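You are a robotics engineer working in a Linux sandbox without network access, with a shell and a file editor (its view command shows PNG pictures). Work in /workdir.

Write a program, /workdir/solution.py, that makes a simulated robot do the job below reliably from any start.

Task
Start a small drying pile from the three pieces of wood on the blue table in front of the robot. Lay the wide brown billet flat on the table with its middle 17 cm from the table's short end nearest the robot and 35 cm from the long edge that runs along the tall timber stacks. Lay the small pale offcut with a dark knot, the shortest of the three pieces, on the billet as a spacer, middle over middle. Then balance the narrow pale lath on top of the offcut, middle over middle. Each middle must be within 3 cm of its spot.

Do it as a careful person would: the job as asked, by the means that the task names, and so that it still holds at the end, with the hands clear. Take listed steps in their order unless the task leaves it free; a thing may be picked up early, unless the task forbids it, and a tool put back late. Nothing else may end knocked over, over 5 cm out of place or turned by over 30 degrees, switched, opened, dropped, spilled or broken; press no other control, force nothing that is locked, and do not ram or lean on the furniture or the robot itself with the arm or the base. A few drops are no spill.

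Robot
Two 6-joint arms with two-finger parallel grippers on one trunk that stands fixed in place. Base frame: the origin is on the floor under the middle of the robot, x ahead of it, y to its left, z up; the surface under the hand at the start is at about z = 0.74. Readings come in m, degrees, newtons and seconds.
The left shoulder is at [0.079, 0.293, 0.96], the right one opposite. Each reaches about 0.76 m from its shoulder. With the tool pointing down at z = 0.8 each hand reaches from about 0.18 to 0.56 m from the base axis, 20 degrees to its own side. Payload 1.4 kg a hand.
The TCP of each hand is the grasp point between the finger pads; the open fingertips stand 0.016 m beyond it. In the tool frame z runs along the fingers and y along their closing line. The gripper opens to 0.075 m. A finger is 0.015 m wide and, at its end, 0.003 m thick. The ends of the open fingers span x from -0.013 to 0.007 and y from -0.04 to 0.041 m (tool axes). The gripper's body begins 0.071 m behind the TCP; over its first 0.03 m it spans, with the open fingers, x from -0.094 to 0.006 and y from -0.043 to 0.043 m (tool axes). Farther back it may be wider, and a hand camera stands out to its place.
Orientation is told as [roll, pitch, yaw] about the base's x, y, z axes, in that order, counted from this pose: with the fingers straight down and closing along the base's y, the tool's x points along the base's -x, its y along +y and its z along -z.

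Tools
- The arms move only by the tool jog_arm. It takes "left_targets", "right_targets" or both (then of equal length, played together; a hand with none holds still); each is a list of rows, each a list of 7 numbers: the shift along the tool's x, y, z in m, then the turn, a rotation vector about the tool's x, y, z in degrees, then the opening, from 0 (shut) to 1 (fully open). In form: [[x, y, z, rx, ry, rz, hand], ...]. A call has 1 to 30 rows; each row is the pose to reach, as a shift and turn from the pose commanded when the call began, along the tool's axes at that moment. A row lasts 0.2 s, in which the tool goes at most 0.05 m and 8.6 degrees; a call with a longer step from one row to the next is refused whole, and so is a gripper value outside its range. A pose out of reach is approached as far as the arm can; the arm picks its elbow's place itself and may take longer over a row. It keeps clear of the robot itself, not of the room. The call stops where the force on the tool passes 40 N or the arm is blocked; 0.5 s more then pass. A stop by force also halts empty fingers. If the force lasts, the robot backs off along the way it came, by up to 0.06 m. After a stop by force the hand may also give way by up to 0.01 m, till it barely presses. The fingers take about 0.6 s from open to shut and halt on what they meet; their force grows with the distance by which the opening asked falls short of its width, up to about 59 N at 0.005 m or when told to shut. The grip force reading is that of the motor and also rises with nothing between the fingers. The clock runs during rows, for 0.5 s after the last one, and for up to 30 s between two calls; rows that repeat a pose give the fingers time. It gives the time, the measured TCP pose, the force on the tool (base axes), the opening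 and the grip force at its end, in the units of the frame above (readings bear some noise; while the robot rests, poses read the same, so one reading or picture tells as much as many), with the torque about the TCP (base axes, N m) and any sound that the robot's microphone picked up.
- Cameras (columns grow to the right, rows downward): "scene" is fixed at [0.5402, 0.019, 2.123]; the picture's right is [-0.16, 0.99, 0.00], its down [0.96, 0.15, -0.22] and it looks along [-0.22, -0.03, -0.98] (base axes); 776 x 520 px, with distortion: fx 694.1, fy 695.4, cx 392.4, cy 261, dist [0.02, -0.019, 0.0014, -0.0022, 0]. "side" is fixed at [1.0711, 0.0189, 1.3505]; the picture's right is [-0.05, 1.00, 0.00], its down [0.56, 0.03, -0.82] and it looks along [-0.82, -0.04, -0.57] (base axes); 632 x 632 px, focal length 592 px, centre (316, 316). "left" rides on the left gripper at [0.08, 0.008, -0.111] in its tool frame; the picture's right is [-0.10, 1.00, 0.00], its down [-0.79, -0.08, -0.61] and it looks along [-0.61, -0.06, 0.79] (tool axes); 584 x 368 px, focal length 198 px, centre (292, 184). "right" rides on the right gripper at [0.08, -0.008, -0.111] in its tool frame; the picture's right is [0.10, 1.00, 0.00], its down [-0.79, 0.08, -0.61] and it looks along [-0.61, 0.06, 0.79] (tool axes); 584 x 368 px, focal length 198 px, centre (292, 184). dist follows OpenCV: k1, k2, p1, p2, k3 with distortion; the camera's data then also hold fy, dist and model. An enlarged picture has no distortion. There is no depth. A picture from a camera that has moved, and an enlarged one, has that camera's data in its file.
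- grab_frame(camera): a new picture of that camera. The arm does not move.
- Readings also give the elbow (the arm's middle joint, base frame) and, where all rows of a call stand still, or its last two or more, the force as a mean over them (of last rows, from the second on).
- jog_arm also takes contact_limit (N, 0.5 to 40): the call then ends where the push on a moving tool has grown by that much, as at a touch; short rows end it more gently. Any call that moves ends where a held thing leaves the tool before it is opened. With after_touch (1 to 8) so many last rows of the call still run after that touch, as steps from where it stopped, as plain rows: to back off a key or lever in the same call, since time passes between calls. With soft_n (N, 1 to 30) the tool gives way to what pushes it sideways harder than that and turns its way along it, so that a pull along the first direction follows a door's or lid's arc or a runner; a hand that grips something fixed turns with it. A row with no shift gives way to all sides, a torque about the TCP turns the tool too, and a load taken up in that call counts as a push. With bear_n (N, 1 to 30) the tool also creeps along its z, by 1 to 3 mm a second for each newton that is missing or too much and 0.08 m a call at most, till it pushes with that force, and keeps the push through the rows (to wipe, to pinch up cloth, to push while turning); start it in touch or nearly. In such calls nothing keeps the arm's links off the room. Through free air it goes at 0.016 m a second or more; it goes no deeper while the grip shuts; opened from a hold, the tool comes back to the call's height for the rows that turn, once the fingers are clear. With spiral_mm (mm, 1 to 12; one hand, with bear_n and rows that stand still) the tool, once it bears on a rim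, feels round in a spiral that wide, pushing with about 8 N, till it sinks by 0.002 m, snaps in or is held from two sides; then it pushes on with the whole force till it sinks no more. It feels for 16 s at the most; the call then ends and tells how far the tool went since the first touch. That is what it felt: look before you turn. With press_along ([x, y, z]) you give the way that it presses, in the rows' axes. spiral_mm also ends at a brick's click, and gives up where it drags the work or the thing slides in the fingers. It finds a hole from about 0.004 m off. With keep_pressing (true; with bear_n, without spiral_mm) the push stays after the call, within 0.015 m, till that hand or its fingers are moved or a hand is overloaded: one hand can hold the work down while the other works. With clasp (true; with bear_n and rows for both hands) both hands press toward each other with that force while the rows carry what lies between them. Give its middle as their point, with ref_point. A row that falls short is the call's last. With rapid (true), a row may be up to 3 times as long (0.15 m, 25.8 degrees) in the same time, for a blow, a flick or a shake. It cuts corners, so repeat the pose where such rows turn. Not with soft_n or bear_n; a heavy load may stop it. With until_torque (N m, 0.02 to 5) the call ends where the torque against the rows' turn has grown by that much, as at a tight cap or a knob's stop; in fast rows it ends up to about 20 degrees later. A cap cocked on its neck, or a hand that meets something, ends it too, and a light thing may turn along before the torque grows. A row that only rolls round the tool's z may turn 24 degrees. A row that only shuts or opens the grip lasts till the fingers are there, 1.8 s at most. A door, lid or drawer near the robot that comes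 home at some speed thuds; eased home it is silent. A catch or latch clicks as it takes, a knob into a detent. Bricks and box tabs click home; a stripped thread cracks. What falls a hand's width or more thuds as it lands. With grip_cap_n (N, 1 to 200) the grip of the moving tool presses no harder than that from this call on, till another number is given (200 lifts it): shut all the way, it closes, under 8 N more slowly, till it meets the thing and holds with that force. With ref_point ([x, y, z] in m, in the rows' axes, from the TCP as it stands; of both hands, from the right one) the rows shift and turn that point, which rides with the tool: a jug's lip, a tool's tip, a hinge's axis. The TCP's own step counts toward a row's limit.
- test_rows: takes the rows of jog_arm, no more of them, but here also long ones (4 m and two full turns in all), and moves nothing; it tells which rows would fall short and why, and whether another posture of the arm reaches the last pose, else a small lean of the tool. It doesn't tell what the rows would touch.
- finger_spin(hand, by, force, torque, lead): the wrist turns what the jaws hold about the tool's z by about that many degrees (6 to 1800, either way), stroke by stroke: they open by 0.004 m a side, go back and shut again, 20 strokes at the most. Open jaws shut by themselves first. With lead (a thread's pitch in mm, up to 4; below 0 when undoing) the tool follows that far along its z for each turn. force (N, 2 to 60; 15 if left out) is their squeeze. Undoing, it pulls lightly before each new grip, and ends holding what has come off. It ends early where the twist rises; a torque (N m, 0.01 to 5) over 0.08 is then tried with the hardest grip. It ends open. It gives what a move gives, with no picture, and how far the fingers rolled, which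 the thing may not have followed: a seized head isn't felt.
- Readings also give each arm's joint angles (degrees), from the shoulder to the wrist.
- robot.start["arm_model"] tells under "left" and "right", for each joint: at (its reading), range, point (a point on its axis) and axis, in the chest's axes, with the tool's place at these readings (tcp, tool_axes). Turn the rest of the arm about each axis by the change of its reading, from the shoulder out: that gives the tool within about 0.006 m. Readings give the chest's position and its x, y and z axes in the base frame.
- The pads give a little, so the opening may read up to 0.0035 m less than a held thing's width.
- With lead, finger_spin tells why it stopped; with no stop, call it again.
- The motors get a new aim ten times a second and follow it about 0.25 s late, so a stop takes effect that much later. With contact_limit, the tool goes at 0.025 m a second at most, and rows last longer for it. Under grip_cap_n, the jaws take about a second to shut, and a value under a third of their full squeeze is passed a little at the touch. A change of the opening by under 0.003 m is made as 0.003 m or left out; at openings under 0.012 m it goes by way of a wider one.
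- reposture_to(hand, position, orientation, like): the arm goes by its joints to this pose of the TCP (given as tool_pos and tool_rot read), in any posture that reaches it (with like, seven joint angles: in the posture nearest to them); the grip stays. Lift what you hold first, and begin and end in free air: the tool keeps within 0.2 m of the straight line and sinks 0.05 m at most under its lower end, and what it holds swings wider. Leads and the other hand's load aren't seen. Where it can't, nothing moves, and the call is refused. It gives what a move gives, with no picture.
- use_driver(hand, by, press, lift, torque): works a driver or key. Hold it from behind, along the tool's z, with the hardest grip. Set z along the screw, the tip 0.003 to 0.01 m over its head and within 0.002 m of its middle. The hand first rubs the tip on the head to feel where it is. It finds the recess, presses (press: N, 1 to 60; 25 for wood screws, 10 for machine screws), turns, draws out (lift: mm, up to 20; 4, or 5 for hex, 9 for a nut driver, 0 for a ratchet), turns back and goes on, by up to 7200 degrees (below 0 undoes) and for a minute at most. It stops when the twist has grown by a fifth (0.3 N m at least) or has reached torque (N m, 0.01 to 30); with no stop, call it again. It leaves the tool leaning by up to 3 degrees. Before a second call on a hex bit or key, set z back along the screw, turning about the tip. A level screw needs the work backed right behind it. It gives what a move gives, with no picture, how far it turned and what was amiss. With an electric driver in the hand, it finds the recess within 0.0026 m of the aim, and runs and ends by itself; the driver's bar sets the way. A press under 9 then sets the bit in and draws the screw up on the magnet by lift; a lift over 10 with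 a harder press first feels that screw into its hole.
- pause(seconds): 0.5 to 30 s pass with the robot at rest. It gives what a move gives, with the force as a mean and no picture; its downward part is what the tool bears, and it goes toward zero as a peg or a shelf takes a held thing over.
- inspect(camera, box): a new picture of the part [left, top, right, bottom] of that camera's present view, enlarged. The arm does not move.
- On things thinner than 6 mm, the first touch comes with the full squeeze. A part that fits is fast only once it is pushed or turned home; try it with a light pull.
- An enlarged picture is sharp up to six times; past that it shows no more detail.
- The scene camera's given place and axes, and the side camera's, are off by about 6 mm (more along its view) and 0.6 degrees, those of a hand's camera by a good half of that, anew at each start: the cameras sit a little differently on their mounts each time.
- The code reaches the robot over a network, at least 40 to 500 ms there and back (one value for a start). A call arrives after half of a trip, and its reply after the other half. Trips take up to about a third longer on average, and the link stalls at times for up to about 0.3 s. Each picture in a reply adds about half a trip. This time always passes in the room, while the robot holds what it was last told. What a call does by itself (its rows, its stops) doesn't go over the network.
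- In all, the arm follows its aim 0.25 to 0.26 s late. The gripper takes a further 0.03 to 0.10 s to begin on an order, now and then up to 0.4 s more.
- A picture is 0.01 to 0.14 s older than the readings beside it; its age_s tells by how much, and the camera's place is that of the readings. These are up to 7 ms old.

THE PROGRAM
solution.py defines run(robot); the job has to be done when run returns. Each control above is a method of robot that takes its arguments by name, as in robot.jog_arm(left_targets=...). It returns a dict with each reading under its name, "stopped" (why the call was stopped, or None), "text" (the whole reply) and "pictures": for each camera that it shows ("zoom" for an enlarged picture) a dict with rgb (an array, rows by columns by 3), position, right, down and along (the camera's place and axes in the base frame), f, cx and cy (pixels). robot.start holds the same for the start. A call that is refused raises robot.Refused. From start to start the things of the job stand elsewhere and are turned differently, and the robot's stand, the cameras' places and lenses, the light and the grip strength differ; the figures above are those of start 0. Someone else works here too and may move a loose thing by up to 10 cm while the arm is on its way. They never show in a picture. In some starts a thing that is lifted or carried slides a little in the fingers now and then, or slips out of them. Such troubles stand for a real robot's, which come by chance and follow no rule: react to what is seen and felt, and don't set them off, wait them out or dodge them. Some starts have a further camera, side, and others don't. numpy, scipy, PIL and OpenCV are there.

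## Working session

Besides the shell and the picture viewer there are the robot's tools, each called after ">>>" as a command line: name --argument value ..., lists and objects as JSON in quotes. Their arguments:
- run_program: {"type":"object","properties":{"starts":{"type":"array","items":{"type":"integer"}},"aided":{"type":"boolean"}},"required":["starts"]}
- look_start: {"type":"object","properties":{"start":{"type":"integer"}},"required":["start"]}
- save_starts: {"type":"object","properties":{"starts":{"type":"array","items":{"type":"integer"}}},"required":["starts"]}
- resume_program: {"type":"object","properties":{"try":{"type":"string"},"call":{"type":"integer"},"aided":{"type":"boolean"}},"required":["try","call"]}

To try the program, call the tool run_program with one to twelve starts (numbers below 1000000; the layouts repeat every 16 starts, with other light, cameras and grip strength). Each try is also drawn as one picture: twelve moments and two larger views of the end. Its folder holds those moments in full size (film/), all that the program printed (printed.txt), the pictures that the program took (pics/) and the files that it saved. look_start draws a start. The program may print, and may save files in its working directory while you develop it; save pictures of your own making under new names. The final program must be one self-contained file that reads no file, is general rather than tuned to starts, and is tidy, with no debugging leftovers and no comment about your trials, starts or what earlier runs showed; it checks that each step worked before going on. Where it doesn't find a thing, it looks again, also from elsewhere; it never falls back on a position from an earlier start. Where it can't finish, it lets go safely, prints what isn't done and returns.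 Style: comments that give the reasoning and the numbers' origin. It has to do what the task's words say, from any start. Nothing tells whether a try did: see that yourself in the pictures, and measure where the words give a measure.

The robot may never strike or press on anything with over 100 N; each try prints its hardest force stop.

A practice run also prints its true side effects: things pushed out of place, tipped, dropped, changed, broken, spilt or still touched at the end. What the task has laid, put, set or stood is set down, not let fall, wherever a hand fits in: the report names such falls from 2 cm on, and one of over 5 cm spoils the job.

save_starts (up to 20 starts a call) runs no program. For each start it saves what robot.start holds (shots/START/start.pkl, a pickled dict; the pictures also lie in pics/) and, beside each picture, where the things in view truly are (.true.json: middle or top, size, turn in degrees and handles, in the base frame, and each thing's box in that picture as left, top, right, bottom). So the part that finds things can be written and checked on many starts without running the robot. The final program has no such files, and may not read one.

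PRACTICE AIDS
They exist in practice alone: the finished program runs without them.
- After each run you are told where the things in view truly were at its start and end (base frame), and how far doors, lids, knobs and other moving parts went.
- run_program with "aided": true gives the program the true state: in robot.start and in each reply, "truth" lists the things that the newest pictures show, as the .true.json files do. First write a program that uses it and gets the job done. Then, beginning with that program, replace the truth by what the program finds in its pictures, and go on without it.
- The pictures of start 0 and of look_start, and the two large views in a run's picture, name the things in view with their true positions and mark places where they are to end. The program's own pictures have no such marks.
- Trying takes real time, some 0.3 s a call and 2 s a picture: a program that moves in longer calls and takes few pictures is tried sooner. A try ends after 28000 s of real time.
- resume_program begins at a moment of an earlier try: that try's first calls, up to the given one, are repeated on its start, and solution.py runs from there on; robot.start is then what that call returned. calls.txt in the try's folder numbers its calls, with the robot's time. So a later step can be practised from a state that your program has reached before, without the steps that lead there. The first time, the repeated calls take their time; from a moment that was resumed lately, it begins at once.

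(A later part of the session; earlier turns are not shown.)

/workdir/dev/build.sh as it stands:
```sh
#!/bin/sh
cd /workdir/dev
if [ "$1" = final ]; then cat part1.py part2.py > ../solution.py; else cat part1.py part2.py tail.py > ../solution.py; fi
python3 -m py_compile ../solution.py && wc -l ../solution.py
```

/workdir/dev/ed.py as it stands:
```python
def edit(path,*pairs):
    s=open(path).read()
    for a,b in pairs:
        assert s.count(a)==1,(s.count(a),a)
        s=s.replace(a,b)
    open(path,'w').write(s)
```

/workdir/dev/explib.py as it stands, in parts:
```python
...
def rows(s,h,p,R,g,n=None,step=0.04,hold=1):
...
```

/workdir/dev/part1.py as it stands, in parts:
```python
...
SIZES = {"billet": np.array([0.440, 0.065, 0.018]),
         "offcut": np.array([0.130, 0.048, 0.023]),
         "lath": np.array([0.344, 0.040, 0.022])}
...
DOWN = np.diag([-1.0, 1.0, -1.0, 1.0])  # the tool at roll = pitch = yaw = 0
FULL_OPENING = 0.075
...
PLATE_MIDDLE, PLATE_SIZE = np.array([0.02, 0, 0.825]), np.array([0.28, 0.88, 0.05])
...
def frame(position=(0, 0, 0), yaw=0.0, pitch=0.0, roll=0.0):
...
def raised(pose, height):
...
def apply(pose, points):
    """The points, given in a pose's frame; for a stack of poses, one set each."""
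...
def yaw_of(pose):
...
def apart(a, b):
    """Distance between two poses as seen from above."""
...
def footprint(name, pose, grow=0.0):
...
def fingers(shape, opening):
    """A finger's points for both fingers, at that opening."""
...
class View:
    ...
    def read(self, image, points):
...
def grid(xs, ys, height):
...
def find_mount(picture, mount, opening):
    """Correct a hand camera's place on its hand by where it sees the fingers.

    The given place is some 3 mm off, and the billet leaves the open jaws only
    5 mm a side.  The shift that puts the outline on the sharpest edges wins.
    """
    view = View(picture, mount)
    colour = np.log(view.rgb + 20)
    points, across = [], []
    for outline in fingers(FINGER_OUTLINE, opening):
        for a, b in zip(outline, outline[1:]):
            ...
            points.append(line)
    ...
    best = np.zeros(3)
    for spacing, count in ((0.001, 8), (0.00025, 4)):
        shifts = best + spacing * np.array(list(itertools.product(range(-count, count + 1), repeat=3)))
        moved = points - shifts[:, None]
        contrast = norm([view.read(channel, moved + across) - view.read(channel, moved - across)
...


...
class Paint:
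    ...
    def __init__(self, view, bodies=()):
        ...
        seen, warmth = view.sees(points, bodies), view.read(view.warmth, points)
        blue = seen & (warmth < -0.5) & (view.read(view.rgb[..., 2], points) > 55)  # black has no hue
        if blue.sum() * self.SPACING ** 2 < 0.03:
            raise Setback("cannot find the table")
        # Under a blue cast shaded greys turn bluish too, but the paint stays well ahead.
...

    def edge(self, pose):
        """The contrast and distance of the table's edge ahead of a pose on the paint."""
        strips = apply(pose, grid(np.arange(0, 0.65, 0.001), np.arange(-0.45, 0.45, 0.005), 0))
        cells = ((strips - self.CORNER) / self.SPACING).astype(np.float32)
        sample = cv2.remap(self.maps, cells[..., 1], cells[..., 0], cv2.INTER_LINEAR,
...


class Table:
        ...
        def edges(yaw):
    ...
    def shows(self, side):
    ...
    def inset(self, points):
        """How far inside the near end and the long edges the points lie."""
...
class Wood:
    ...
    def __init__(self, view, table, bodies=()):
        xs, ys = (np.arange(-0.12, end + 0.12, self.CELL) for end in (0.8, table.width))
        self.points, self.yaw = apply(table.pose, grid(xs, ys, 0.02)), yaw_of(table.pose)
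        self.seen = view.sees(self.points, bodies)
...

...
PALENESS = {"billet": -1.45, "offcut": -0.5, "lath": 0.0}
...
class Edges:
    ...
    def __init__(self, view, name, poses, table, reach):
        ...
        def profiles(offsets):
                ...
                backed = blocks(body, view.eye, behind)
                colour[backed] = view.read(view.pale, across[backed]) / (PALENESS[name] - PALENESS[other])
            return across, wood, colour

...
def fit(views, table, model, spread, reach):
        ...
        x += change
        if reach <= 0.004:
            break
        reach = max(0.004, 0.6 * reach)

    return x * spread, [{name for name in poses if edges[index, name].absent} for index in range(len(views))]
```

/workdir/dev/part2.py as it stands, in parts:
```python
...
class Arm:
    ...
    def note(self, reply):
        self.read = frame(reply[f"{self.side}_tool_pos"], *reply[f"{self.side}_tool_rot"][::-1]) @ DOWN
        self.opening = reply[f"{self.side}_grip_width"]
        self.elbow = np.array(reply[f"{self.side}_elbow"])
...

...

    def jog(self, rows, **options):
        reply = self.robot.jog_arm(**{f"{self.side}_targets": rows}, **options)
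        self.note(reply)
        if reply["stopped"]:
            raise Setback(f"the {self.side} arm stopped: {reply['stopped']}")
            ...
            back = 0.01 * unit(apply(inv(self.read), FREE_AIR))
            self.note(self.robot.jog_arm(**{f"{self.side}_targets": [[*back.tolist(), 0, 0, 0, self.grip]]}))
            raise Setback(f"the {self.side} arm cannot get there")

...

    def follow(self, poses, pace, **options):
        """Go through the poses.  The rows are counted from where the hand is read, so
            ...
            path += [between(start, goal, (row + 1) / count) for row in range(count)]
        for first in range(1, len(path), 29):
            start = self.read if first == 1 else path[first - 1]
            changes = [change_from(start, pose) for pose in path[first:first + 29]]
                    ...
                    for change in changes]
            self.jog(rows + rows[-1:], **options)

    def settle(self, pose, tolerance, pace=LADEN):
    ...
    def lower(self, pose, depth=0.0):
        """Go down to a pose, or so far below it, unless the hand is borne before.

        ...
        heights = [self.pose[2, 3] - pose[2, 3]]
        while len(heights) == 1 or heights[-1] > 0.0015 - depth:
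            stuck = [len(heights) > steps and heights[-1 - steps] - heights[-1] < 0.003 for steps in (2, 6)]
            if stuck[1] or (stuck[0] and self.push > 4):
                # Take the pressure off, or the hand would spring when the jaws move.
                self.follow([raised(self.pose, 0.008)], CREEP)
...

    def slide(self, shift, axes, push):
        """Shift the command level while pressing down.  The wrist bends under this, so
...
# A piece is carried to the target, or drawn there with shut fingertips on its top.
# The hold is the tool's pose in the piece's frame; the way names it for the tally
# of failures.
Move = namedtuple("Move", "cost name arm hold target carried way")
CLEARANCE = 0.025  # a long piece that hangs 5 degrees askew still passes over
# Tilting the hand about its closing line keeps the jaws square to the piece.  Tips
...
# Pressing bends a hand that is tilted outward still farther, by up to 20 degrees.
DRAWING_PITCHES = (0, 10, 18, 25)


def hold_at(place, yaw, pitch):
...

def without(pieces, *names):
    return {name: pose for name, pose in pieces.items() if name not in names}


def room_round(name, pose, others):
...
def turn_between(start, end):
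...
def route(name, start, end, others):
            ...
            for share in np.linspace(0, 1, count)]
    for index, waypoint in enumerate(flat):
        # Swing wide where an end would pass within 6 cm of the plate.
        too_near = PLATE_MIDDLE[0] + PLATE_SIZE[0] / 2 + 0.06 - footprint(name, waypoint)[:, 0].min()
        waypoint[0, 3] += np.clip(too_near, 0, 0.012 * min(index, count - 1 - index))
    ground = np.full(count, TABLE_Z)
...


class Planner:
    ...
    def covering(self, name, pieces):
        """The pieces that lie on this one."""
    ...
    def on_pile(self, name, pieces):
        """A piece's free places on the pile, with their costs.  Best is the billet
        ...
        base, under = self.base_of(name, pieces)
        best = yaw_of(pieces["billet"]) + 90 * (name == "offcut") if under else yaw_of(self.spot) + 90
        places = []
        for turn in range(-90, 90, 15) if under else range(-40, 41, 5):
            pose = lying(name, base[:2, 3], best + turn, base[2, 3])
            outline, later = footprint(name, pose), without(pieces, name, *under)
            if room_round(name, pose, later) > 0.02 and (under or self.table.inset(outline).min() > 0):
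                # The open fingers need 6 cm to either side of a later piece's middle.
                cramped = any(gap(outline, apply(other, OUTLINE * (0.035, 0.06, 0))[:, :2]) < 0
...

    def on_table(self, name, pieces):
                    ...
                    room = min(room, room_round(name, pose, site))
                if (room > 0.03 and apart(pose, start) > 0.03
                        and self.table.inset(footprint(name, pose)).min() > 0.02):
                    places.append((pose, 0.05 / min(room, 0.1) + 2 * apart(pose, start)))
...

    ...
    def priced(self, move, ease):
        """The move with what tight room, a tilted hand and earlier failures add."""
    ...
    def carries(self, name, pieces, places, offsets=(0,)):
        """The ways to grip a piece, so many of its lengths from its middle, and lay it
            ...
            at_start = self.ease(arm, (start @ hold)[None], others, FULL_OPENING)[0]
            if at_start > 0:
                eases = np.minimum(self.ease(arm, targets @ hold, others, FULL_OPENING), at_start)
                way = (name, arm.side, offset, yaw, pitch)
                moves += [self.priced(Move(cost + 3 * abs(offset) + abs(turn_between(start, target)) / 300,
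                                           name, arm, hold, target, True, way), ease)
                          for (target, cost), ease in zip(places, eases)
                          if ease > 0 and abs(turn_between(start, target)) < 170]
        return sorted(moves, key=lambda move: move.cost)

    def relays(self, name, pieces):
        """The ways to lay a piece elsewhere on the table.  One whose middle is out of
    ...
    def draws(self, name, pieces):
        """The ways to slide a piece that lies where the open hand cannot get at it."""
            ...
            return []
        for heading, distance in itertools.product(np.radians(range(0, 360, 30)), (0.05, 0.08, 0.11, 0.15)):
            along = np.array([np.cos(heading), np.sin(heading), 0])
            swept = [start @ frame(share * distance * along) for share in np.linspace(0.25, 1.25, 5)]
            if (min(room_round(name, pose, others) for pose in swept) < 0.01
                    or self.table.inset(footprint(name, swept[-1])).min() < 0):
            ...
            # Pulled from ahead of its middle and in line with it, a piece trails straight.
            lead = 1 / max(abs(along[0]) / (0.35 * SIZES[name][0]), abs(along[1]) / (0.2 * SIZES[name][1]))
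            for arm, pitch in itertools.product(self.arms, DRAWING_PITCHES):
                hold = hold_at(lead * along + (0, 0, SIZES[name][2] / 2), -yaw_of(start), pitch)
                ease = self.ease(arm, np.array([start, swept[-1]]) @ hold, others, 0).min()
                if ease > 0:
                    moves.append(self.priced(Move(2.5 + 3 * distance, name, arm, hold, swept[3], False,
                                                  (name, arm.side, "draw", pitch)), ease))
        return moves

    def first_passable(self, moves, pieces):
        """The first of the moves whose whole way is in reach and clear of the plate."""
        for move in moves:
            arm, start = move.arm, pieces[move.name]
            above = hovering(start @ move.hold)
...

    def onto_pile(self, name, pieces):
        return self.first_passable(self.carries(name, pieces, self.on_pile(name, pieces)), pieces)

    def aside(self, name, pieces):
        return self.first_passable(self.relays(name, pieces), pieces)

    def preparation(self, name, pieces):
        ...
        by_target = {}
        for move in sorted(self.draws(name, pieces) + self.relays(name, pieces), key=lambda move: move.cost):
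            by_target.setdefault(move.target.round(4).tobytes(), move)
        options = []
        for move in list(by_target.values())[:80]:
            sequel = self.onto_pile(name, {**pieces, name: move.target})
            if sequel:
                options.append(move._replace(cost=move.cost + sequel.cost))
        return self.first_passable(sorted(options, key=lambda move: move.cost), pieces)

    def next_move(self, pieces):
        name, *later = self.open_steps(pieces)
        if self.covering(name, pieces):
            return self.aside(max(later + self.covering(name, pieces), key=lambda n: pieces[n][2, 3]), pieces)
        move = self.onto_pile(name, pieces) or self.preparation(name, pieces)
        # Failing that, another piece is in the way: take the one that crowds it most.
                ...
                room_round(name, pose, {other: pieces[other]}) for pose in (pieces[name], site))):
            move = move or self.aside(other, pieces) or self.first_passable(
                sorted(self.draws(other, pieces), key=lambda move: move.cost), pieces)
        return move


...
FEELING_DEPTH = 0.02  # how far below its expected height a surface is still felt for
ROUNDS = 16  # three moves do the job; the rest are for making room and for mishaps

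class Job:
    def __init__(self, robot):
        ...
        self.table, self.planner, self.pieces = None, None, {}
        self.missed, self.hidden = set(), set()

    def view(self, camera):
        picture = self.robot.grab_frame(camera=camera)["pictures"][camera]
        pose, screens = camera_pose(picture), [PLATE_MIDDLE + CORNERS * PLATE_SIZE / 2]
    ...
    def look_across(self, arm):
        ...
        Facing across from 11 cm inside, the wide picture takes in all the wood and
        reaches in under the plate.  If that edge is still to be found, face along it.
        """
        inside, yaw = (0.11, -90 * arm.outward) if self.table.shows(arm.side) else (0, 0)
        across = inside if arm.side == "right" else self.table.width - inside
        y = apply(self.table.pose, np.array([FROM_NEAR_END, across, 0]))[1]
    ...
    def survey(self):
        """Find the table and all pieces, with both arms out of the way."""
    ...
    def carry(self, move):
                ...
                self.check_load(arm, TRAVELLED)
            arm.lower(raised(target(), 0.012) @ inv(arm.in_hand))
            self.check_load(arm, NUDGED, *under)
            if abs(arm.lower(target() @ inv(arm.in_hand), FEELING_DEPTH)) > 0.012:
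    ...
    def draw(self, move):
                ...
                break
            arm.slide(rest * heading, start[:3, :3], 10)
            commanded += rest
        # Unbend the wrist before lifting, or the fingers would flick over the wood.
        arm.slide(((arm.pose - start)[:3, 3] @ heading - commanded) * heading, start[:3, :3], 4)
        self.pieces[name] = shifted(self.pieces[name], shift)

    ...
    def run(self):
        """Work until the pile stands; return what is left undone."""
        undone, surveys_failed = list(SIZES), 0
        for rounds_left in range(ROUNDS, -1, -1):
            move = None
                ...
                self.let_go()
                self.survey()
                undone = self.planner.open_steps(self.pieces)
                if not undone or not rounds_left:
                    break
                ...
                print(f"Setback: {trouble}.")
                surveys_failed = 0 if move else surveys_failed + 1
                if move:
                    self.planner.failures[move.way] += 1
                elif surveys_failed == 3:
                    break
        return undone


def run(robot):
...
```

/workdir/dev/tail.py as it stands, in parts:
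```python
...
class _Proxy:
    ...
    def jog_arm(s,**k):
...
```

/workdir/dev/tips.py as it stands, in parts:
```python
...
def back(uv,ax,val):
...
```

```bash
cd /workdir/dev; python3 - <<'E'
from ed import edit
edit('part1.py',
('''    for spacing, count in ((0.001, 8), (0.00025, 4)):
        shifts = best + spacing * np.array(list(itertools.product(range(-count, count + 1), repeat=3)))
''','''    for spacing, count in ((0.001, 8), (0.00025, 4)):  # a rough search, then a fine one
        steps = spacing * np.arange(-count, count + 1)
        shifts = best + np.array(list(itertools.product(steps, repeat=3)))
'''),
('''        blue = seen & (warmth < -0.5) & (view.read(view.rgb[..., 2], points) > 55)  # black has no hue
        if blue.sum() * self.SPACING ** 2 < 0.03:
''','''        lit = view.read(view.rgb[..., 2], points) > 55  # black has no hue
        blue = seen & lit & (warmth < -0.5)
        if blue.sum() * self.SPACING ** 2 < 0.03:  # square metres
'''),
('''        strips = apply(pose, grid(np.arange(0, 0.65, 0.001), np.arange(-0.45, 0.45, 0.005), 0))
''','''        # Strips 5 mm apart, read in millimetres; those with 3 cm of paint are on the table.
        strips = apply(pose, grid(np.arange(0, 0.65, 0.001), np.arange(-0.45, 0.45, 0.005), 0))
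'''),
('''        xs, ys = (np.arange(-0.12, end + 0.12, self.CELL) for end in (0.8, table.width))
''','''        # The table as far as an arm reaches, with a rim for pieces that overhang it.
        xs, ys = (np.arange(-0.12, end + 0.12, self.CELL) for end in (0.8, table.width))
'''),
('''                colour[backed] = view.read(view.pale, across[backed]) / (PALENESS[name] - PALENESS[other])
''','''                difference = PALENESS[name] - PALENESS[other]
                colour[backed] = view.read(view.pale, across[backed]) / difference
'''),
('''    return x * spread, [{name for name in poses if edges[index, name].absent} for index in range(len(views))]
''','''    return x * spread, [{name for name in poses if edges[index, name].absent}
                        for index in range(len(views))]
'''),
('''        if reach <= 0.004:
            break
''','''        if reach <= 0.004:  # the search narrows down to the waviness of a sawn side
            break
'''))
edit('part2.py',
('''        self.read = frame(reply[f"{self.side}_tool_pos"], *reply[f"{self.side}_tool_rot"][::-1]) @ DOWN
''','''        roll, pitch, yaw = reply[f"{self.side}_tool_rot"]
        self.read = frame(reply[f"{self.side}_tool_pos"], yaw, pitch, roll) @ DOWN
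'''),
('''    def jog(self, rows, **options):
        reply = self.robot.jog_arm(**{f"{self.side}_targets": rows}, **options)
        self.note(reply)
''','''    def send(self, rows, **options):
        reply = self.robot.jog_arm(**{f"{self.side}_targets": rows}, **options)
        self.note(reply)
        return reply

    def jog(self, rows, **options):
        reply = self.send(rows, **options)
'''),
('''            self.note(self.robot.jog_arm(**{f"{self.side}_targets": [[*back.tolist(), 0, 0, 0, self.grip]]}))
''','''            self.send([[*back.tolist(), 0.0, 0.0, 0.0, self.grip]])
'''),
('''    def follow(self, poses, pace, **options):''','''    def follow(self, poses, pace):'''),
('''        for first in range(1, len(path), 29):
''','''        for first in range(1, len(path), 29):  # the 30th row lets the arm catch up
'''),
('''            self.jog(rows + rows[-1:], **options)
''','''            self.jog(rows + rows[-1:])
'''),
('''        while len(heights) == 1 or heights[-1] > 0.0015 - depth:
            stuck = [len(heights) > steps and heights[-1 - steps] - heights[-1] < 0.003 for steps in (2, 6)]
            if stuck[1] or (stuck[0] and self.push > 4):
''','''
        def stuck_for(steps):
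            return len(heights) > steps and heights[-1 - steps] - heights[-1] < 0.003

        while len(heights) == 1 or heights[-1] > 0.0015 - depth:
            if stuck_for(6) or (stuck_for(2) and self.push > 4):
'''),
('''    for index, waypoint in enumerate(flat):
        # Swing wide where an end would pass within 6 cm of the plate.
        too_near = PLATE_MIDDLE[0] + PLATE_SIZE[0] / 2 + 0.06 - footprint(name, waypoint)[:, 0].min()
''','''    plate_edge = PLATE_MIDDLE[0] + PLATE_SIZE[0] / 2
    for index, waypoint in enumerate(flat):
        # Swing wide where an end would pass within 6 cm of the plate.
        too_near = plate_edge + 0.06 - footprint(name, waypoint)[:, 0].min()
'''),
('''        best = yaw_of(pieces["billet"]) + 90 * (name == "offcut") if under else yaw_of(self.spot) + 90
        places = []
''','''        lengthwise = yaw_of(pieces["billet"]) if under else yaw_of(self.spot) + 90
        best, places = lengthwise + 90 * (name == "offcut"), []
'''),
('''            if room_round(name, pose, later) > 0.02 and (under or self.table.inset(outline).min() > 0):
''','''            borne = under or self.table.inset(outline).min() > 0
            if borne and room_round(name, pose, later) > 0.02:
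'''),
('''        places = []
        for place in apply(self.table.pose, grid(np.arange(0.08, 0.5, 0.05),
                                                 np.arange(0.08, self.table.width, 0.065), 0)).reshape(-1, 3):
''','''        # About a piece's width apart, over the half metre of the table that is in reach.
        middles = grid(np.arange(0.08, 0.5, 0.05), np.arange(0.08, self.table.width, 0.065), 0)
        places = []
        for place in apply(self.table.pose, middles.reshape(-1, 3)):
'''),
('''                if (room > 0.03 and apart(pose, start) > 0.03
''','''                # An open finger needs 3 cm beside the wood.
                if (room > 0.03 and apart(pose, start) > 0.03
'''),
('''            if at_start > 0:
                eases = np.minimum(self.ease(arm, targets @ hold, others, FULL_OPENING), at_start)
                way = (name, arm.side, offset, yaw, pitch)
                moves += [self.priced(Move(cost + 3 * abs(offset) + abs(turn_between(start, target)) / 300,
                                           name, arm, hold, target, True, way), ease)
                          for (target, cost), ease in zip(places, eases)
                          if ease > 0 and abs(turn_between(start, target)) < 170]
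        return sorted(moves, key=lambda move: move.cost)
''','''            if at_start <= 0:
                continue
            eases = np.minimum(self.ease(arm, targets @ hold, others, FULL_OPENING), at_start)
            way = (name, arm.side, offset, yaw, pitch)
            for (target, cost), ease in zip(places, eases):
                turn = abs(turn_between(start, target))
                if ease > 0 and turn < 170:  # nearer a half turn it could go either way round
                    cost += 3 * abs(offset) + turn / 300
                    moves.append(self.priced(Move(cost, name, arm, hold, target, True, way), ease))
        return moves
'''),
('''        for heading, distance in itertools.product(np.radians(range(0, 360, 30)), (0.05, 0.08, 0.11, 0.15)):
            along = np.array([np.cos(heading), np.sin(heading), 0])
            swept = [start @ frame(share * distance * along) for share in np.linspace(0.25, 1.25, 5)]
''','''        for heading, distance in itertools.product(range(0, 360, 30), (0.05, 0.08, 0.11, 0.15)):
            along = frame(yaw=heading)[:3, 0]
            # The way has to be free for a quarter more, since a draw is not exact.
            swept = [start @ frame(share * distance * along) for share in np.arange(1, 6) / 4]
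'''),
('''            lead = 1 / max(abs(along[0]) / (0.35 * SIZES[name][0]), abs(along[1]) / (0.2 * SIZES[name][1]))
''','''            # The tips creep on the wood, so they start at least 2 cm from the edge ahead.
            lead = 1 / max(abs(along[:2]) / (SIZES[name][:2] * (0.35, 0.2)))
'''),
('''                if ease > 0:
                    moves.append(self.priced(Move(2.5 + 3 * distance, name, arm, hold, swept[3], False,
                                                  (name, arm.side, "draw", pitch)), ease))
''','''                if ease > 0:
                    cost, way = DRAWING_COST + 3 * distance, (name, arm.side, "draw", pitch)
                    moves.append(self.priced(Move(cost, name, arm, hold, swept[3], False, way), ease))
'''),
('''    def first_passable(self, moves, pieces):
        """The first of the moves whose whole way is in reach and clear of the plate."""
        for move in moves:
''','''    def best_of(self, moves, pieces):
        """The cheapest of the moves whose whole way is in reach and clear of the plate."""
        for move in by_cost(moves):
'''),
('''        return self.first_passable(self.carries(name, pieces, self.on_pile(name, pieces)), pieces)
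''','''        return self.best_of(self.carries(name, pieces, self.on_pile(name, pieces)), pieces)
'''),
('''        return self.first_passable(self.relays(name, pieces), pieces)
''','''        return self.best_of(self.relays(name, pieces), pieces)
'''),
('''        for move in sorted(self.draws(name, pieces) + self.relays(name, pieces), key=lambda move: move.cost):
''','''        for move in by_cost(self.draws(name, pieces) + self.relays(name, pieces)):
'''),
('''        for move in list(by_target.values())[:80]:
''','''        for move in list(by_target.values())[:80]:  # keeps the planning to a few seconds
'''),
('''        return self.first_passable(sorted(options, key=lambda move: move.cost), pieces)
''','''        return self.best_of(options, pieces)
'''),
('''            return self.aside(max(later + self.covering(name, pieces), key=lambda n: pieces[n][2, 3]), pieces)
''','''            topmost = max(later + self.covering(name, pieces), key=lambda other: pieces[other][2, 3])
            return self.aside(topmost, pieces)
'''),
('''            move = move or self.aside(other, pieces) or self.first_passable(
                sorted(self.draws(other, pieces), key=lambda move: move.cost), pieces)
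''','''            move = move or self.aside(other, pieces) or self.best_of(self.draws(other, pieces), pieces)
'''),
('''# The hold is the tool's pose in the piece's frame; the way names it for the tally
# of failures.
''','''# The hold is the tool's pose in the piece's frame; the way names it for the tally
# of failures.  Costs only rank moves: 1 is a clear drawback, such as a hand tilted
# by 30 degrees, a piece laid 40 degrees askew, or 5 mm of room for the fingers.
'''),
('''DRAWING_PITCHES = (0, 10, 18, 25)
''','''DRAWING_PITCHES = (0, 10, 18, 25)
DRAWING_COST = 2.5  # less sure than any but the most awkward carry
'''),
('''def without(pieces, *names):''','''def by_cost(moves):
    return sorted(moves, key=lambda move: move.cost)


def without(pieces, *names):'''),
('''        self.missed, self.hidden = set(), set()

''','''        self.missed, self.hidden = set(), set()
        self.failed_surveys = 0  # in a row

'''),
('''        reaches in under the plate.  If that edge is still to be found, face along it.
        """
        inside, yaw = (0.11, -90 * arm.outward) if self.table.shows(arm.side) else (0, 0)
''','''        reaches in under the plate.  Face along that edge instead if it is still to be
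        found, or for a different view after a fruitless survey.
        """
        along = self.failed_surveys % 2 or not self.table.shows(arm.side)
        inside, yaw = (0, 0) if along else (0.11, -90 * arm.outward)
'''),
('''        undone, surveys_failed = list(SIZES), 0
''','''        undone = list(SIZES)
'''),
('''                self.survey()
''','''                self.survey()
                self.failed_surveys = 0
'''),
('''                surveys_failed = 0 if move else surveys_failed + 1
                if move:
                    self.planner.failures[move.way] += 1
                elif surveys_failed == 3:
                    break
''','''                if move:
                    self.planner.failures[move.way] += 1
                else:
                    self.failed_surveys += 1
                if self.failed_surveys == 4:  # each hand has looked twice from both its places
                    break
'''),
('''            arm.slide(rest * heading, start[:3, :3], 10)
''','''            arm.slide(rest * heading, start[:3, :3], DRAWING_PUSH)
'''),
('''        arm.slide(((arm.pose - start)[:3, 3] @ heading - commanded) * heading, start[:3, :3], 4)
''','''        lag = commanded - (arm.pose - start)[:3, 3] @ heading
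        arm.slide(-lag * heading, start[:3, :3], 0.4 * DRAWING_PUSH)
'''),
('''ROUNDS = 16 ''','''DRAWING_PUSH = 10  # newtons, several times the weight of the billet
ROUNDS = 16 '''),
('''            arm.lower(raised(target(), 0.012) @ inv(arm.in_hand))
''','''            # Take a last look from half a piece's thickness above, then feel for the rest.
            arm.lower(raised(target(), 0.012) @ inv(arm.in_hand))
'''),
)
E
./build.sh final; cd ..; awk 'length>100{print FNR": "length": "$0}' solution.py; grep -n "first_passable\|find_pieces\|\.seek" solution.py dev/tail.py dev/faults.py; python3 -c "
import numpy as np
for w,L in ((.065,.44),(.048,.13),(.04,.344)): print(w/2-.2*w, L/2-.35*L)"
```

```text
1372 ../solution.py
1038: 102:                     moves.append(self.priced(Move(cost, name, arm, hold, swept[3], False, way), ease))
1080: 101:             topmost = max(later + self.covering(name, pieces), key=lambda other: pieces[other][2, 3])
1087: 103:             move = move or self.aside(other, pieces) or self.best_of(self.draws(other, pieces), pieces)
0.0195 0.066
0.0144 0.019500000000000003
0.012 0.05160000000000001
```

```bash
cd /workdir/dev; python3 - <<'E'
from ed import edit
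edit('part2.py',
('''            # The tips creep on the wood, so they start at least 2 cm from the edge ahead.
''','''            # The tips creep on the wood, so they start well short of the edge ahead.
'''),
('''                    cost, way = DRAWING_COST + 3 * distance, (name, arm.side, "draw", pitch)
                    moves.append(self.priced(Move(cost, name, arm, hold, swept[3], False, way), ease))
''','''                    move = Move(DRAWING_COST + 3 * distance, name, arm, hold, swept[3], False,
                                (name, arm.side, "draw", pitch))
                    moves.append(self.priced(move, ease))
'''),
('''        if self.covering(name, pieces):
            topmost = max(later + self.covering(name, pieces), key=lambda other: pieces[other][2, 3])
''','''        covering = self.covering(name, pieces)
        if covering:
            topmost = max(later + covering, key=lambda other: pieces[other][2, 3])
'''),
('''            move = move or self.aside(other, pieces) or self.best_of(self.draws(other, pieces), pieces)
''','''            move = (move or self.aside(other, pieces)
                    or self.best_of(self.draws(other, pieces), pieces))
'''))
E
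./build.sh
```

```text
1428 ../solution.py
```

>>> run_program --starts '[17014,16012,18001,18002,18003,18004,18005,18006,18007,18008,18009,18011]' --aided true

```text
start 17014: the program ran to its end; ended at 212 s after 146 calls; force stops 0; side effects: none; picture: runs/025_start17014/film.png
truly, at the start (base frame, m): wide wooden billet middle [0.248, -0.122, 0.749], turned -180.0 degrees; far table top top [0.37, -0.13, 0.74], turned 90.0 degrees; wooden offcut middle [0.313, 0.162, 0.751], turned 90.0 degrees; short pale lath middle [0.437, -0.423, 0.751], turned 90.0 degrees
truly, at the end (base frame, m): wide wooden billet middle [0.368, -0.131, 0.749], turned -180.0 degrees; far table top top [0.37, -0.13, 0.74], turned 90.0 degrees; wooden offcut middle [0.367, -0.132, 0.77], turned 60.0 degrees; short pale lath middle [0.365, -0.135, 0.792], turned -180.0 degrees
carry billet right 0 0 0; carry offcut right 0 180 10; carry lath right 0 0 0; The pile stands.
clock 211.3

start 16012: the program ran to its end; ended at 190 s after 148 calls; force stops 0; side effects: none; picture: runs/025_start16012/film.png
truly, at the start (base frame, m): wide wooden billet middle [0.261, -0.041, 0.749], turned 180.0 degrees; far table top top [0.37, -0.08, 0.74], turned 90.0 degrees; wooden offcut middle [0.294, 0.219, 0.751], turned 90.0 degrees; short pale lath middle [0.444, -0.393, 0.751], turned 90.0 degrees
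truly, at the end (base frame, m): wide wooden billet middle [0.369, -0.08, 0.749], turned 179.0 degrees; far table top top [0.37, -0.08, 0.74], turned 90.0 degrees; wooden offcut middle [0.37, -0.082, 0.77], turned -76.0 degrees; short pale lath middle [0.371, -0.08, 0.792], turned -180.0 degrees
carry billet right 0 0 0; carry offcut left 0 0 0; carry lath right 0 0 0; The pile stands.
clock 189.3

start 18001: the program ran to its end; ended at 229 s after 149 calls; force stops 0; side effects: none; picture: runs/025_start18001/film.png
truly, at the start (base frame, m): wide wooden billet middle [0.311, 0.023, 0.749], turned 180.0 degrees; far table top top [0.32, -0.08, 0.74], turned 90.0 degrees; wooden offcut middle [0.464, 0.176, 0.751], turned 90.0 degrees; short pale lath middle [0.456, -0.27, 0.751], turned 90.0 degrees
truly, at the end (base frame, m): wide wooden billet middle [0.318, -0.072, 0.749], turned -40.0 degrees; far table top top [0.32, -0.08, 0.74], turned 90.0 degrees; wooden offcut middle [0.318, -0.072, 0.77], turned 50.0 degrees; short pale lath middle [0.317, -0.07, 0.792], turned 140.0 degrees
carry billet left 0 180 -10; carry offcut left 0 0 0; carry lath right 0 0 0; The pile stands.
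clock 228.7

start 18002: the program ran to its end; ended at 205 s after 144 calls; force stops 0; side effects: none; picture: runs/025_start18002/film.png
truly, at the start (base frame, m): wide wooden billet middle [0.271, -0.037, 0.749], turned -180.0 degrees; far table top top [0.37, -0.03, 0.74], turned 90.0 degrees; wooden offcut middle [0.341, 0.233, 0.751], turned 90.0 degrees; short pale lath middle [0.429, -0.297, 0.751], turned 90.0 degrees
truly, at the end (base frame, m): wide wooden billet middle [0.372, -0.027, 0.749], turned 155.0 degrees; far table top top [0.37, -0.03, 0.74], turned 90.0 degrees; wooden offcut middle [0.373, -0.028, 0.77], turned 65.0 degrees; short pale lath middle [0.373, -0.027, 0.792], turned 154.0 degrees
carry billet right 0 0 0; carry offcut left 0 0 -10; carry lath right 0 0 0; The pile stands.
clock 204.3

start 18003: the program ran to its end; ended at 245 s after 202 calls; force stops 0; side effects: none; picture: runs/025_start18003/film.png
truly, at the start (base frame, m): wide wooden billet middle [0.235, -0.136, 0.749], turned 180.0 degrees; far table top top [0.37, -0.13, 0.74], turned 90.0 degrees; wooden offcut middle [0.261, 0.174, 0.751], turned 90.0 degrees; short pale lath middle [0.467, -0.302, 0.751], turned 90.0 degrees
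truly, at the end (base frame, m): wide wooden billet middle [0.369, -0.134, 0.749], turned 179.0 degrees; far table top top [0.37, -0.13, 0.74], turned 90.0 degrees; wooden offcut middle [0.369, -0.14, 0.77], turned 149.0 degrees; short pale lath middle [0.366, -0.136, 0.792], turned 179.0 degrees
carry lath right 0 0 0; draw billet right draw 18; carry billet right 0 0 0; carry offcut left 0 0 18; carry lath right 0 0 0; The pile stands.
clock 244.5

start 18004: the program ran to its end; ended at 219 s after 152 calls; force stops 0; side effects: none; picture: runs/025_start18004/film.png
truly, at the start (base frame, m): wide wooden billet middle [0.357, 0.035, 0.749], turned -180.0 degrees; far table top top [0.42, -0.03, 0.74], turned 90.0 degrees; wooden offcut middle [0.471, 0.266, 0.751], turned 90.0 degrees; short pale lath middle [0.538, -0.29, 0.751], turned 90.0 degrees
truly, at the end (base frame, m): wide wooden billet middle [0.418, -0.025, 0.749], turned 180.0 degrees; far table top top [0.42, -0.03, 0.74], turned 90.0 degrees; wooden offcut middle [0.422, -0.034, 0.77], turned 89.0 degrees; short pale lath middle [0.422, -0.034, 0.792], turned 179.0 degrees
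carry billet right 0 0 0; carry offcut left 0 0 -18; carry lath right 0 0 -10; The pile stands.
clock 218.6

start 18005: the program ran to its end; ended at 195 s after 148 calls; force stops 0; side effects: none; picture: runs/025_start18005/film.png
truly, at the start (base frame, m): wide wooden billet middle [0.368, -0.003, 0.749], turned 180.0 degrees; far table top top [0.42, -0.08, 0.74], turned 90.0 degrees; wooden offcut middle [0.478, 0.229, 0.751], turned 90.0 degrees; short pale lath middle [0.527, -0.365, 0.751], turned 90.0 degrees
truly, at the end (base frame, m): wide wooden billet middle [0.419, -0.079, 0.749], turned 180.0 degrees; far table top top [0.42, -0.08, 0.74], turned 90.0 degrees; wooden offcut middle [0.423, -0.077, 0.77], turned 89.0 degrees; short pale lath middle [0.425, -0.075, 0.792], turned -180.0 degrees
carry billet right 0 0 0; carry offcut left 0 0 -25; carry lath right 0 0 -10; The pile stands.
clock 194.2

start 18006: the program ran to its end; ended at 228 s after 168 calls; force stops 0; side effects: none; picture: runs/025_start18006/film.png
truly, at the start (base frame, m): wide wooden billet middle [0.248, -0.122, 0.749], turned 180.0 degrees; far table top top [0.37, -0.13, 0.74], turned 90.0 degrees; wooden offcut middle [0.313, 0.162, 0.751], turned 90.0 degrees; short pale lath middle [0.437, -0.423, 0.751], turned 90.0 degrees
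truly, at the end (base frame, m): wide wooden billet middle [0.369, -0.132, 0.749], turned 180.0 degrees; far table top top [0.37, -0.13, 0.74], turned 90.0 degrees; wooden offcut middle [0.371, -0.13, 0.77], turned 60.0 degrees; short pale lath middle [0.37, -0.132, 0.792], turned 180.0 degrees
draw billet right draw 10; carry billet right 0 0 0; carry offcut right 0 180 10; carry lath right 0 0 0; The pile stands.
clock 227.9

start 18007: the program ran to its end; ended at 182 s after 147 calls; force stops 0; side effects: none; picture: runs/025_start18007/film.png
truly, at the start (base frame, m): wide wooden billet middle [0.268, -0.035, 0.749], turned 180.0 degrees; far table top top [0.37, -0.08, 0.74], turned 90.0 degrees; wooden offcut middle [0.347, 0.237, 0.751], turned 90.0 degrees; short pale lath middle [0.515, -0.356, 0.751], turned 90.0 degrees
truly, at the end (base frame, m): wide wooden billet middle [0.375, -0.074, 0.749], turned 180.0 degrees; far table top top [0.37, -0.08, 0.74], turned 90.0 degrees; wooden offcut middle [0.376, -0.079, 0.77], turned 90.0 degrees; short pale lath middle [0.374, -0.077, 0.792], turned 180.0 degrees
carry billet right 0 0 0; carry offcut left 0 0 -18; carry lath right 0 0 -10; The pile stands.
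clock 182.1

start 18008: the program ran to its end; ended at 262 s after 198 calls; force stops 0; side effects: none; picture: runs/025_start18008/film.png
truly, at the start (base frame, m): wide wooden billet middle [0.405, -0.008, 0.749], turned 180.0 degrees; far table top top [0.37, -0.08, 0.74], turned 90.0 degrees; wooden offcut middle [0.52, 0.179, 0.751], turned 90.0 degrees; short pale lath middle [0.69, -0.29, 0.751], turned 90.0 degrees
truly, at the end (base frame, m): wide wooden billet middle [0.373, -0.081, 0.749], turned 180.0 degrees; far table top top [0.37, -0.08, 0.74], turned 90.0 degrees; wooden offcut middle [0.375, -0.083, 0.77], turned 89.0 degrees; short pale lath middle [0.375, -0.083, 0.792], turned 179.0 degrees
carry billet right 0 0 0; carry offcut left 0 0 -18; carry lath right -0.2 0 -25; carry lath right 0 0 0; The pile stands.
clock 261.7

start 18009: the program ran to its end; ended at 216 s after 165 calls; force stops 0; side effects: none; picture: runs/025_start18009/film.png
truly, at the start (base frame, m): wide wooden billet middle [0.186, -0.086, 0.749], turned 180.0 degrees; far table top top [0.32, -0.08, 0.74], turned 90.0 degrees; wooden offcut middle [0.332, 0.193, 0.751], turned 90.0 degrees; short pale lath middle [0.346, -0.366, 0.751], turned 90.0 degrees
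truly, at the end (base frame, m): wide wooden billet middle [0.322, -0.08, 0.749], turned -161.0 degrees; far table top top [0.32, -0.08, 0.74], turned 90.0 degrees; wooden offcut middle [0.323, -0.079, 0.77], turned 108.0 degrees; short pale lath middle [0.324, -0.074, 0.792], turned -161.0 degrees
draw billet right draw 10; carry billet right 0 0 0; carry offcut left 0 0 0; carry lath right 0 0 0; The pile stands.
clock 215.6

start 18011: the program ran to its end; ended at 178 s after 151 calls; force stops 0; side effects: none; picture: runs/025_start18011/film.png
truly, at the start (base frame, m): wide wooden billet middle [0.241, 0.027, 0.749], turned 180.0 degrees; far table top top [0.37, -0.08, 0.74], turned 90.0 degrees; wooden offcut middle [0.456, 0.238, 0.751], turned 90.0 degrees; short pale lath middle [0.505, -0.358, 0.751], turned 90.0 degrees
truly, at the end (base frame, m): wide wooden billet middle [0.37, -0.075, 0.749], turned -180.0 degrees; far table top top [0.37, -0.08, 0.74], turned 90.0 degrees; wooden offcut middle [0.372, -0.077, 0.77], turned 89.0 degrees; short pale lath middle [0.375, -0.074, 0.792], turned -180.0 degrees
carry billet left 0 180 -18; carry offcut left 0 0 -10; carry lath right 0 0 0; The pile stands.
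clock 177.6
```

>>> save_starts --starts '[30000,30001,30002,30003,30004,30005,30006,30007,30008,30009,30010,30011,30012,30013,30014,30015,30016,30017,30018,30019]'

```text
shots/30000: start.pkl, pics/000_scene.true.json, pics/000_right.true.json, pics/000_left.true.json, pics/000_side.true.json
shots/30001: start.pkl, pics/000_scene.true.json, pics/000_right.true.json, pics/000_left.true.json, pics/000_side.true.json
shots/30002: start.pkl, pics/000_scene.true.json, pics/000_right.true.json, pics/000_left.true.json, pics/000_side.true.json
shots/30003: start.pkl, pics/000_scene.true.json, pics/000_right.true.json, pics/000_left.true.json, pics/000_side.true.json
shots/30004: start.pkl, pics/000_scene.true.json, pics/000_right.true.json, pics/000_left.true.json, pics/000_side.true.json
shots/30005: start.pkl, pics/000_scene.true.json, pics/000_right.true.json, pics/000_left.true.json, pics/000_side.true.json
shots/30006: start.pkl, pics/000_scene.true.json, pics/000_right.true.json, pics/000_left.true.json, pics/000_side.true.json
shots/30007: start.pkl, pics/000_scene.true.json, pics/000_right.true.json, pics/000_left.true.json, pics/000_side.true.json
shots/30008: start.pkl, pics/000_scene.true.json, pics/000_right.true.json, pics/000_left.true.json, pics/000_side.true.json
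shots/30009: start.pkl, pics/000_scene.true.json, pics/000_right.true.json, pics/000_left.true.json, pics/000_side.true.json
shots/30010: start.pkl, pics/000_scene.true.json, pics/000_right.true.json, pics/000_left.true.json, pics/000_side.true.json
shots/30011: start.pkl, pics/000_scene.true.json, pics/000_right.true.json, pics/000_left.true.json, pics/000_side.true.json
shots/30012: start.pkl, pics/000_scene.true.json, pics/000_right.true.json, pics/000_left.true.json, pics/000_side.true.json
shots/30013: start.pkl, pics/000_scene.true.json, pics/000_right.true.json, pics/000_left.true.json, pics/000_side.true.json
shots/30014: start.pkl, pics/000_scene.true.json, pics/000_right.true.json, pics/000_left.true.json, pics/000_side.true.json
shots/30015: start.pkl, pics/000_scene.true.json, pics/000_right.true.json, pics/000_left.true.json, pics/000_side.true.json
shots/30016: start.pkl, pics/000_scene.true.json, pics/000_right.true.json, pics/000_left.true.json, pics/000_side.true.json
shots/30017: start.pkl, pics/000_scene.true.json, pics/000_right.true.json, pics/000_left.true.json, pics/000_side.true.json
shots/30018: start.pkl, pics/000_scene.true.json, pics/000_right.true.json, pics/000_left.true.json, pics/000_side.true.json
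shots/30019: start.pkl, pics/000_scene.true.json, pics/000_right.true.json, pics/000_left.true.json, pics/000_side.true.json
```

```bash
df -h /workdir | tail -1; du -sh /workdir/shots/30000
```

```text
/dev/vda        252G  9.8G   72G  13% /
5.4M	/workdir/shots/30000
```

>>> save_starts --starts '[30020,30021,30022,30023,30024,30025,30026,30027,30028,30029,30030,30031,30032,30033,30034,30035,30036,30037,30038,30039]'

```text
shots/30020: start.pkl, pics/000_scene.true.json, pics/000_right.true.json, pics/000_left.true.json, pics/000_side.true.json
shots/30021: start.pkl, pics/000_scene.true.json, pics/000_right.true.json, pics/000_left.true.json, pics/000_side.true.json
shots/30022: start.pkl, pics/000_scene.true.json, pics/000_right.true.json, pics/000_left.true.json, pics/000_side.true.json
shots/30023: start.pkl, pics/000_scene.true.json, pics/000_right.true.json, pics/000_left.true.json, pics/000_side.true.json
shots/30024: start.pkl, pics/000_scene.true.json, pics/000_right.true.json, pics/000_left.true.json, pics/000_side.true.json
shots/30025: start.pkl, pics/000_scene.true.json, pics/000_right.true.json, pics/000_left.true.json, pics/000_side.true.json
shots/30026: start.pkl, pics/000_scene.true.json, pics/000_right.true.json, pics/000_left.true.json, pics/000_side.true.json
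shots/30027: start.pkl, pics/000_scene.true.json, pics/000_right.true.json, pics/000_left.true.json, pics/000_side.true.json
shots/30028: start.pkl, pics/000_scene.true.json, pics/000_right.true.json, pics/000_left.true.json, pics/000_side.true.json
shots/30029: start.pkl, pics/000_scene.true.json, pics/000_right.true.json, pics/000_left.true.json, pics/000_side.true.json
shots/30030: start.pkl, pics/000_scene.true.json, pics/000_right.true.json, pics/000_left.true.json, pics/000_side.true.json
shots/30031: start.pkl, pics/000_scene.true.json, pics/000_right.true.json, pics/000_left.true.json, pics/000_side.true.json
shots/30032: start.pkl, pics/000_scene.true.json, pics/000_right.true.json, pics/000_left.true.json, pics/000_side.true.json
shots/30033: start.pkl, pics/000_scene.true.json, pics/000_right.true.json, pics/000_left.true.json, pics/000_side.true.json
shots/30034: start.pkl, pics/000_scene.true.json, pics/000_right.true.json, pics/000_left.true.json, pics/000_side.true.json
shots/30035: start.pkl, pics/000_scene.true.json, pics/000_right.true.json, pics/000_left.true.json, pics/000_side.true.json
shots/30036: start.pkl, pics/000_scene.true.json, pics/000_right.true.json, pics/000_left.true.json, pics/000_side.true.json
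shots/30037: start.pkl, pics/000_scene.true.json, pics/000_right.true.json, pics/000_left.true.json, pics/000_side.true.json
shots/30038: start.pkl, pics/000_scene.true.json, pics/000_right.true.json, pics/000_left.true.json, pics/000_side.true.json
shots/30039: start.pkl, pics/000_scene.true.json, pics/000_right.true.json, pics/000_left.true.json, pics/000_side.true.json
```

>>> save_starts --starts '[30040,30041,30042,30043,30044,30045,30046,30047,30048,30049,30050,30051,30052,30053,30054,30055,30056,30057,30058,30059]'

```text
shots/30040: start.pkl, pics/000_scene.true.json, pics/000_right.true.json, pics/000_left.true.json, pics/000_side.true.json
shots/30041: start.pkl, pics/000_scene.true.json, pics/000_right.true.json, pics/000_left.true.json, pics/000_side.true.json
shots/30042: start.pkl, pics/000_scene.true.json, pics/000_right.true.json, pics/000_left.true.json, pics/000_side.true.json
shots/30043: start.pkl, pics/000_scene.true.json, pics/000_right.true.json, pics/000_left.true.json, pics/000_side.true.json
shots/30044: start.pkl, pics/000_scene.true.json, pics/000_right.true.json, pics/000_left.true.json, pics/000_side.true.json
shots/30045: start.pkl, pics/000_scene.true.json, pics/000_right.true.json, pics/000_left.true.json, pics/000_side.true.json
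shots/30046: start.pkl, pics/000_scene.true.json, pics/000_right.true.json, pics/000_left.true.json, pics/000_side.true.json
shots/30047: start.pkl, pics/000_scene.true.json, pics/000_right.true.json, pics/000_left.true.json, pics/000_side.true.json
shots/30048: start.pkl, pics/000_scene.true.json, pics/000_right.true.json, pics/000_left.true.json, pics/000_side.true.json
shots/30049: start.pkl, pics/000_scene.true.json, pics/000_right.true.json, pics/000_left.true.json, pics/000_side.true.json
shots/30050: start.pkl, pics/000_scene.true.json, pics/000_right.true.json, pics/000_left.true.json, pics/000_side.true.json
shots/30051: start.pkl, pics/000_scene.true.json, pics/000_right.true.json, pics/000_left.true.json, pics/000_side.true.json
shots/30052: start.pkl, pics/000_scene.true.json, pics/000_right.true.json, pics/000_left.true.json, pics/000_side.true.json
shots/30053: start.pkl, pics/000_scene.true.json, pics/000_right.true.json, pics/000_left.true.json, pics/000_side.true.json
shots/30054: start.pkl, pics/000_scene.true.json, pics/000_right.true.json, pics/000_left.true.json, pics/000_side.true.json
shots/30055: start.pkl, pics/000_scene.true.json, pics/000_right.true.json, pics/000_left.true.json, pics/000_side.true.json
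shots/30056: start.pkl, pics/000_scene.true.json, pics/000_right.true.json, pics/000_left.true.json, pics/000_side.true.json
shots/30057: start.pkl, pics/000_scene.true.json, pics/000_right.true.json, pics/000_left.true.json, pics/000_side.true.json
shots/30058: start.pkl, pics/000_scene.true.json, pics/000_right.true.json, pics/000_left.true.json, pics/000_side.true.json
shots/30059: start.pkl, pics/000_scene.true.json, pics/000_right.true.json, pics/000_left.true.json, pics/000_side.true.json
```

>>> save_starts --starts '[30060,30061,30062,30063,30064,30065,30066,30067,30068,30069,30070,30071,30072,30073,30074,30075,30076,30077,30078,30079]'

```text
shots/30060: start.pkl, pics/000_scene.true.json, pics/000_right.true.json, pics/000_left.true.json, pics/000_side.true.json
shots/30061: start.pkl, pics/000_scene.true.json, pics/000_right.true.json, pics/000_left.true.json, pics/000_side.true.json
shots/30062: start.pkl, pics/000_scene.true.json, pics/000_right.true.json, pics/000_left.true.json, pics/000_side.true.json
shots/30063: start.pkl, pics/000_scene.true.json, pics/000_right.true.json, pics/000_left.true.json, pics/000_side.true.json
shots/30064: start.pkl, pics/000_scene.true.json, pics/000_right.true.json, pics/000_left.true.json, pics/000_side.true.json
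shots/30065: start.pkl, pics/000_scene.true.json, pics/000_right.true.json, pics/000_left.true.json, pics/000_side.true.json
shots/30066: start.pkl, pics/000_scene.true.json, pics/000_right.true.json, pics/000_left.true.json, pics/000_side.true.json
shots/30067: start.pkl, pics/000_scene.true.json, pics/000_right.true.json, pics/000_left.true.json, pics/000_side.true.json
shots/30068: start.pkl, pics/000_scene.true.json, pics/000_right.true.json, pics/000_left.true.json, pics/000_side.true.json
shots/30069: start.pkl, pics/000_scene.true.json, pics/000_right.true.json, pics/000_left.true.json, pics/000_side.true.json
shots/30070: start.pkl, pics/000_scene.true.json, pics/000_right.true.json, pics/000_left.true.json, pics/000_side.true.json
shots/30071: start.pkl, pics/000_scene.true.json, pics/000_right.true.json, pics/000_left.true.json, pics/000_side.true.json
shots/30072: start.pkl, pics/000_scene.true.json, pics/000_right.true.json, pics/000_left.true.json, pics/000_side.true.json
shots/30073: start.pkl, pics/000_scene.true.json, pics/000_right.true.json, pics/000_left.true.json, pics/000_side.true.json
shots/30074: start.pkl, pics/000_scene.true.json, pics/000_right.true.json, pics/000_left.true.json, pics/000_side.true.json
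shots/30075: start.pkl, pics/000_scene.true.json, pics/000_right.true.json, pics/000_left.true.json, pics/000_side.true.json
shots/30076: start.pkl, pics/000_scene.true.json, pics/000_right.true.json, pics/000_left.true.json, pics/000_side.true.json
shots/30077: start.pkl, pics/000_scene.true.json, pics/000_right.true.json, pics/000_left.true.json, pics/000_side.true.json
shots/30078: start.pkl, pics/000_scene.true.json, pics/000_right.true.json, pics/000_left.true.json, pics/000_side.true.json
shots/30079: start.pkl, pics/000_scene.true.json, pics/000_right.true.json, pics/000_left.true.json, pics/000_side.true.json
```

>>> save_starts --starts '[30080,30081,30082,30083,30084,30085,30086,30087,30088,30089,30090,30091,30092,30093,30094,30095,30096,30097,30098,30099]'

```text
shots/30080: start.pkl, pics/000_scene.true.json, pics/000_right.true.json, pics/000_left.true.json, pics/000_side.true.json
shots/30081: start.pkl, pics/000_scene.true.json, pics/000_right.true.json, pics/000_left.true.json, pics/000_side.true.json
shots/30082: start.pkl, pics/000_scene.true.json, pics/000_right.true.json, pics/000_left.true.json, pics/000_side.true.json
shots/30083: start.pkl, pics/000_scene.true.json, pics/000_right.true.json, pics/000_left.true.json, pics/000_side.true.json
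shots/30084: start.pkl, pics/000_scene.true.json, pics/000_right.true.json, pics/000_left.true.json, pics/000_side.true.json
shots/30085: start.pkl, pics/000_scene.true.json, pics/000_right.true.json, pics/000_left.true.json, pics/000_side.true.json
shots/30086: start.pkl, pics/000_scene.true.json, pics/000_right.true.json, pics/000_left.true.json, pics/000_side.true.json
shots/30087: start.pkl, pics/000_scene.true.json, pics/000_right.true.json, pics/000_left.true.json, pics/000_side.true.json
shots/30088: start.pkl, pics/000_scene.true.json, pics/000_right.true.json, pics/000_left.true.json, pics/000_side.true.json
shots/30089: start.pkl, pics/000_scene.true.json, pics/000_right.true.json, pics/000_left.true.json, pics/000_side.true.json
shots/30090: start.pkl, pics/000_scene.true.json, pics/000_right.true.json, pics/000_left.true.json, pics/000_side.true.json
shots/30091: start.pkl, pics/000_scene.true.json, pics/000_right.true.json, pics/000_left.true.json, pics/000_side.true.json
shots/30092: start.pkl, pics/000_scene.true.json, pics/000_right.true.json, pics/000_left.true.json, pics/000_side.true.json
shots/30093: start.pkl, pics/000_scene.true.json, pics/000_right.true.json, pics/000_left.true.json, pics/000_side.true.json
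shots/30094: start.pkl, pics/000_scene.true.json, pics/000_right.true.json, pics/000_left.true.json, pics/000_side.true.json
shots/30095: start.pkl, pics/000_scene.true.json, pics/000_right.true.json, pics/000_left.true.json, pics/000_side.true.json
shots/30096: start.pkl, pics/000_scene.true.json, pics/000_right.true.json, pics/000_left.true.json, pics/000_side.true.json
shots/30097: start.pkl, pics/000_scene.true.json, pics/000_right.true.json, pics/000_left.true.json, pics/000_side.true.json
shots/30098: start.pkl, pics/000_scene.true.json, pics/000_right.true.json, pics/000_left.true.json, pics/000_side.true.json
shots/30099: start.pkl, pics/000_scene.true.json, pics/000_right.true.json, pics/000_left.true.json, pics/000_side.true.json
```

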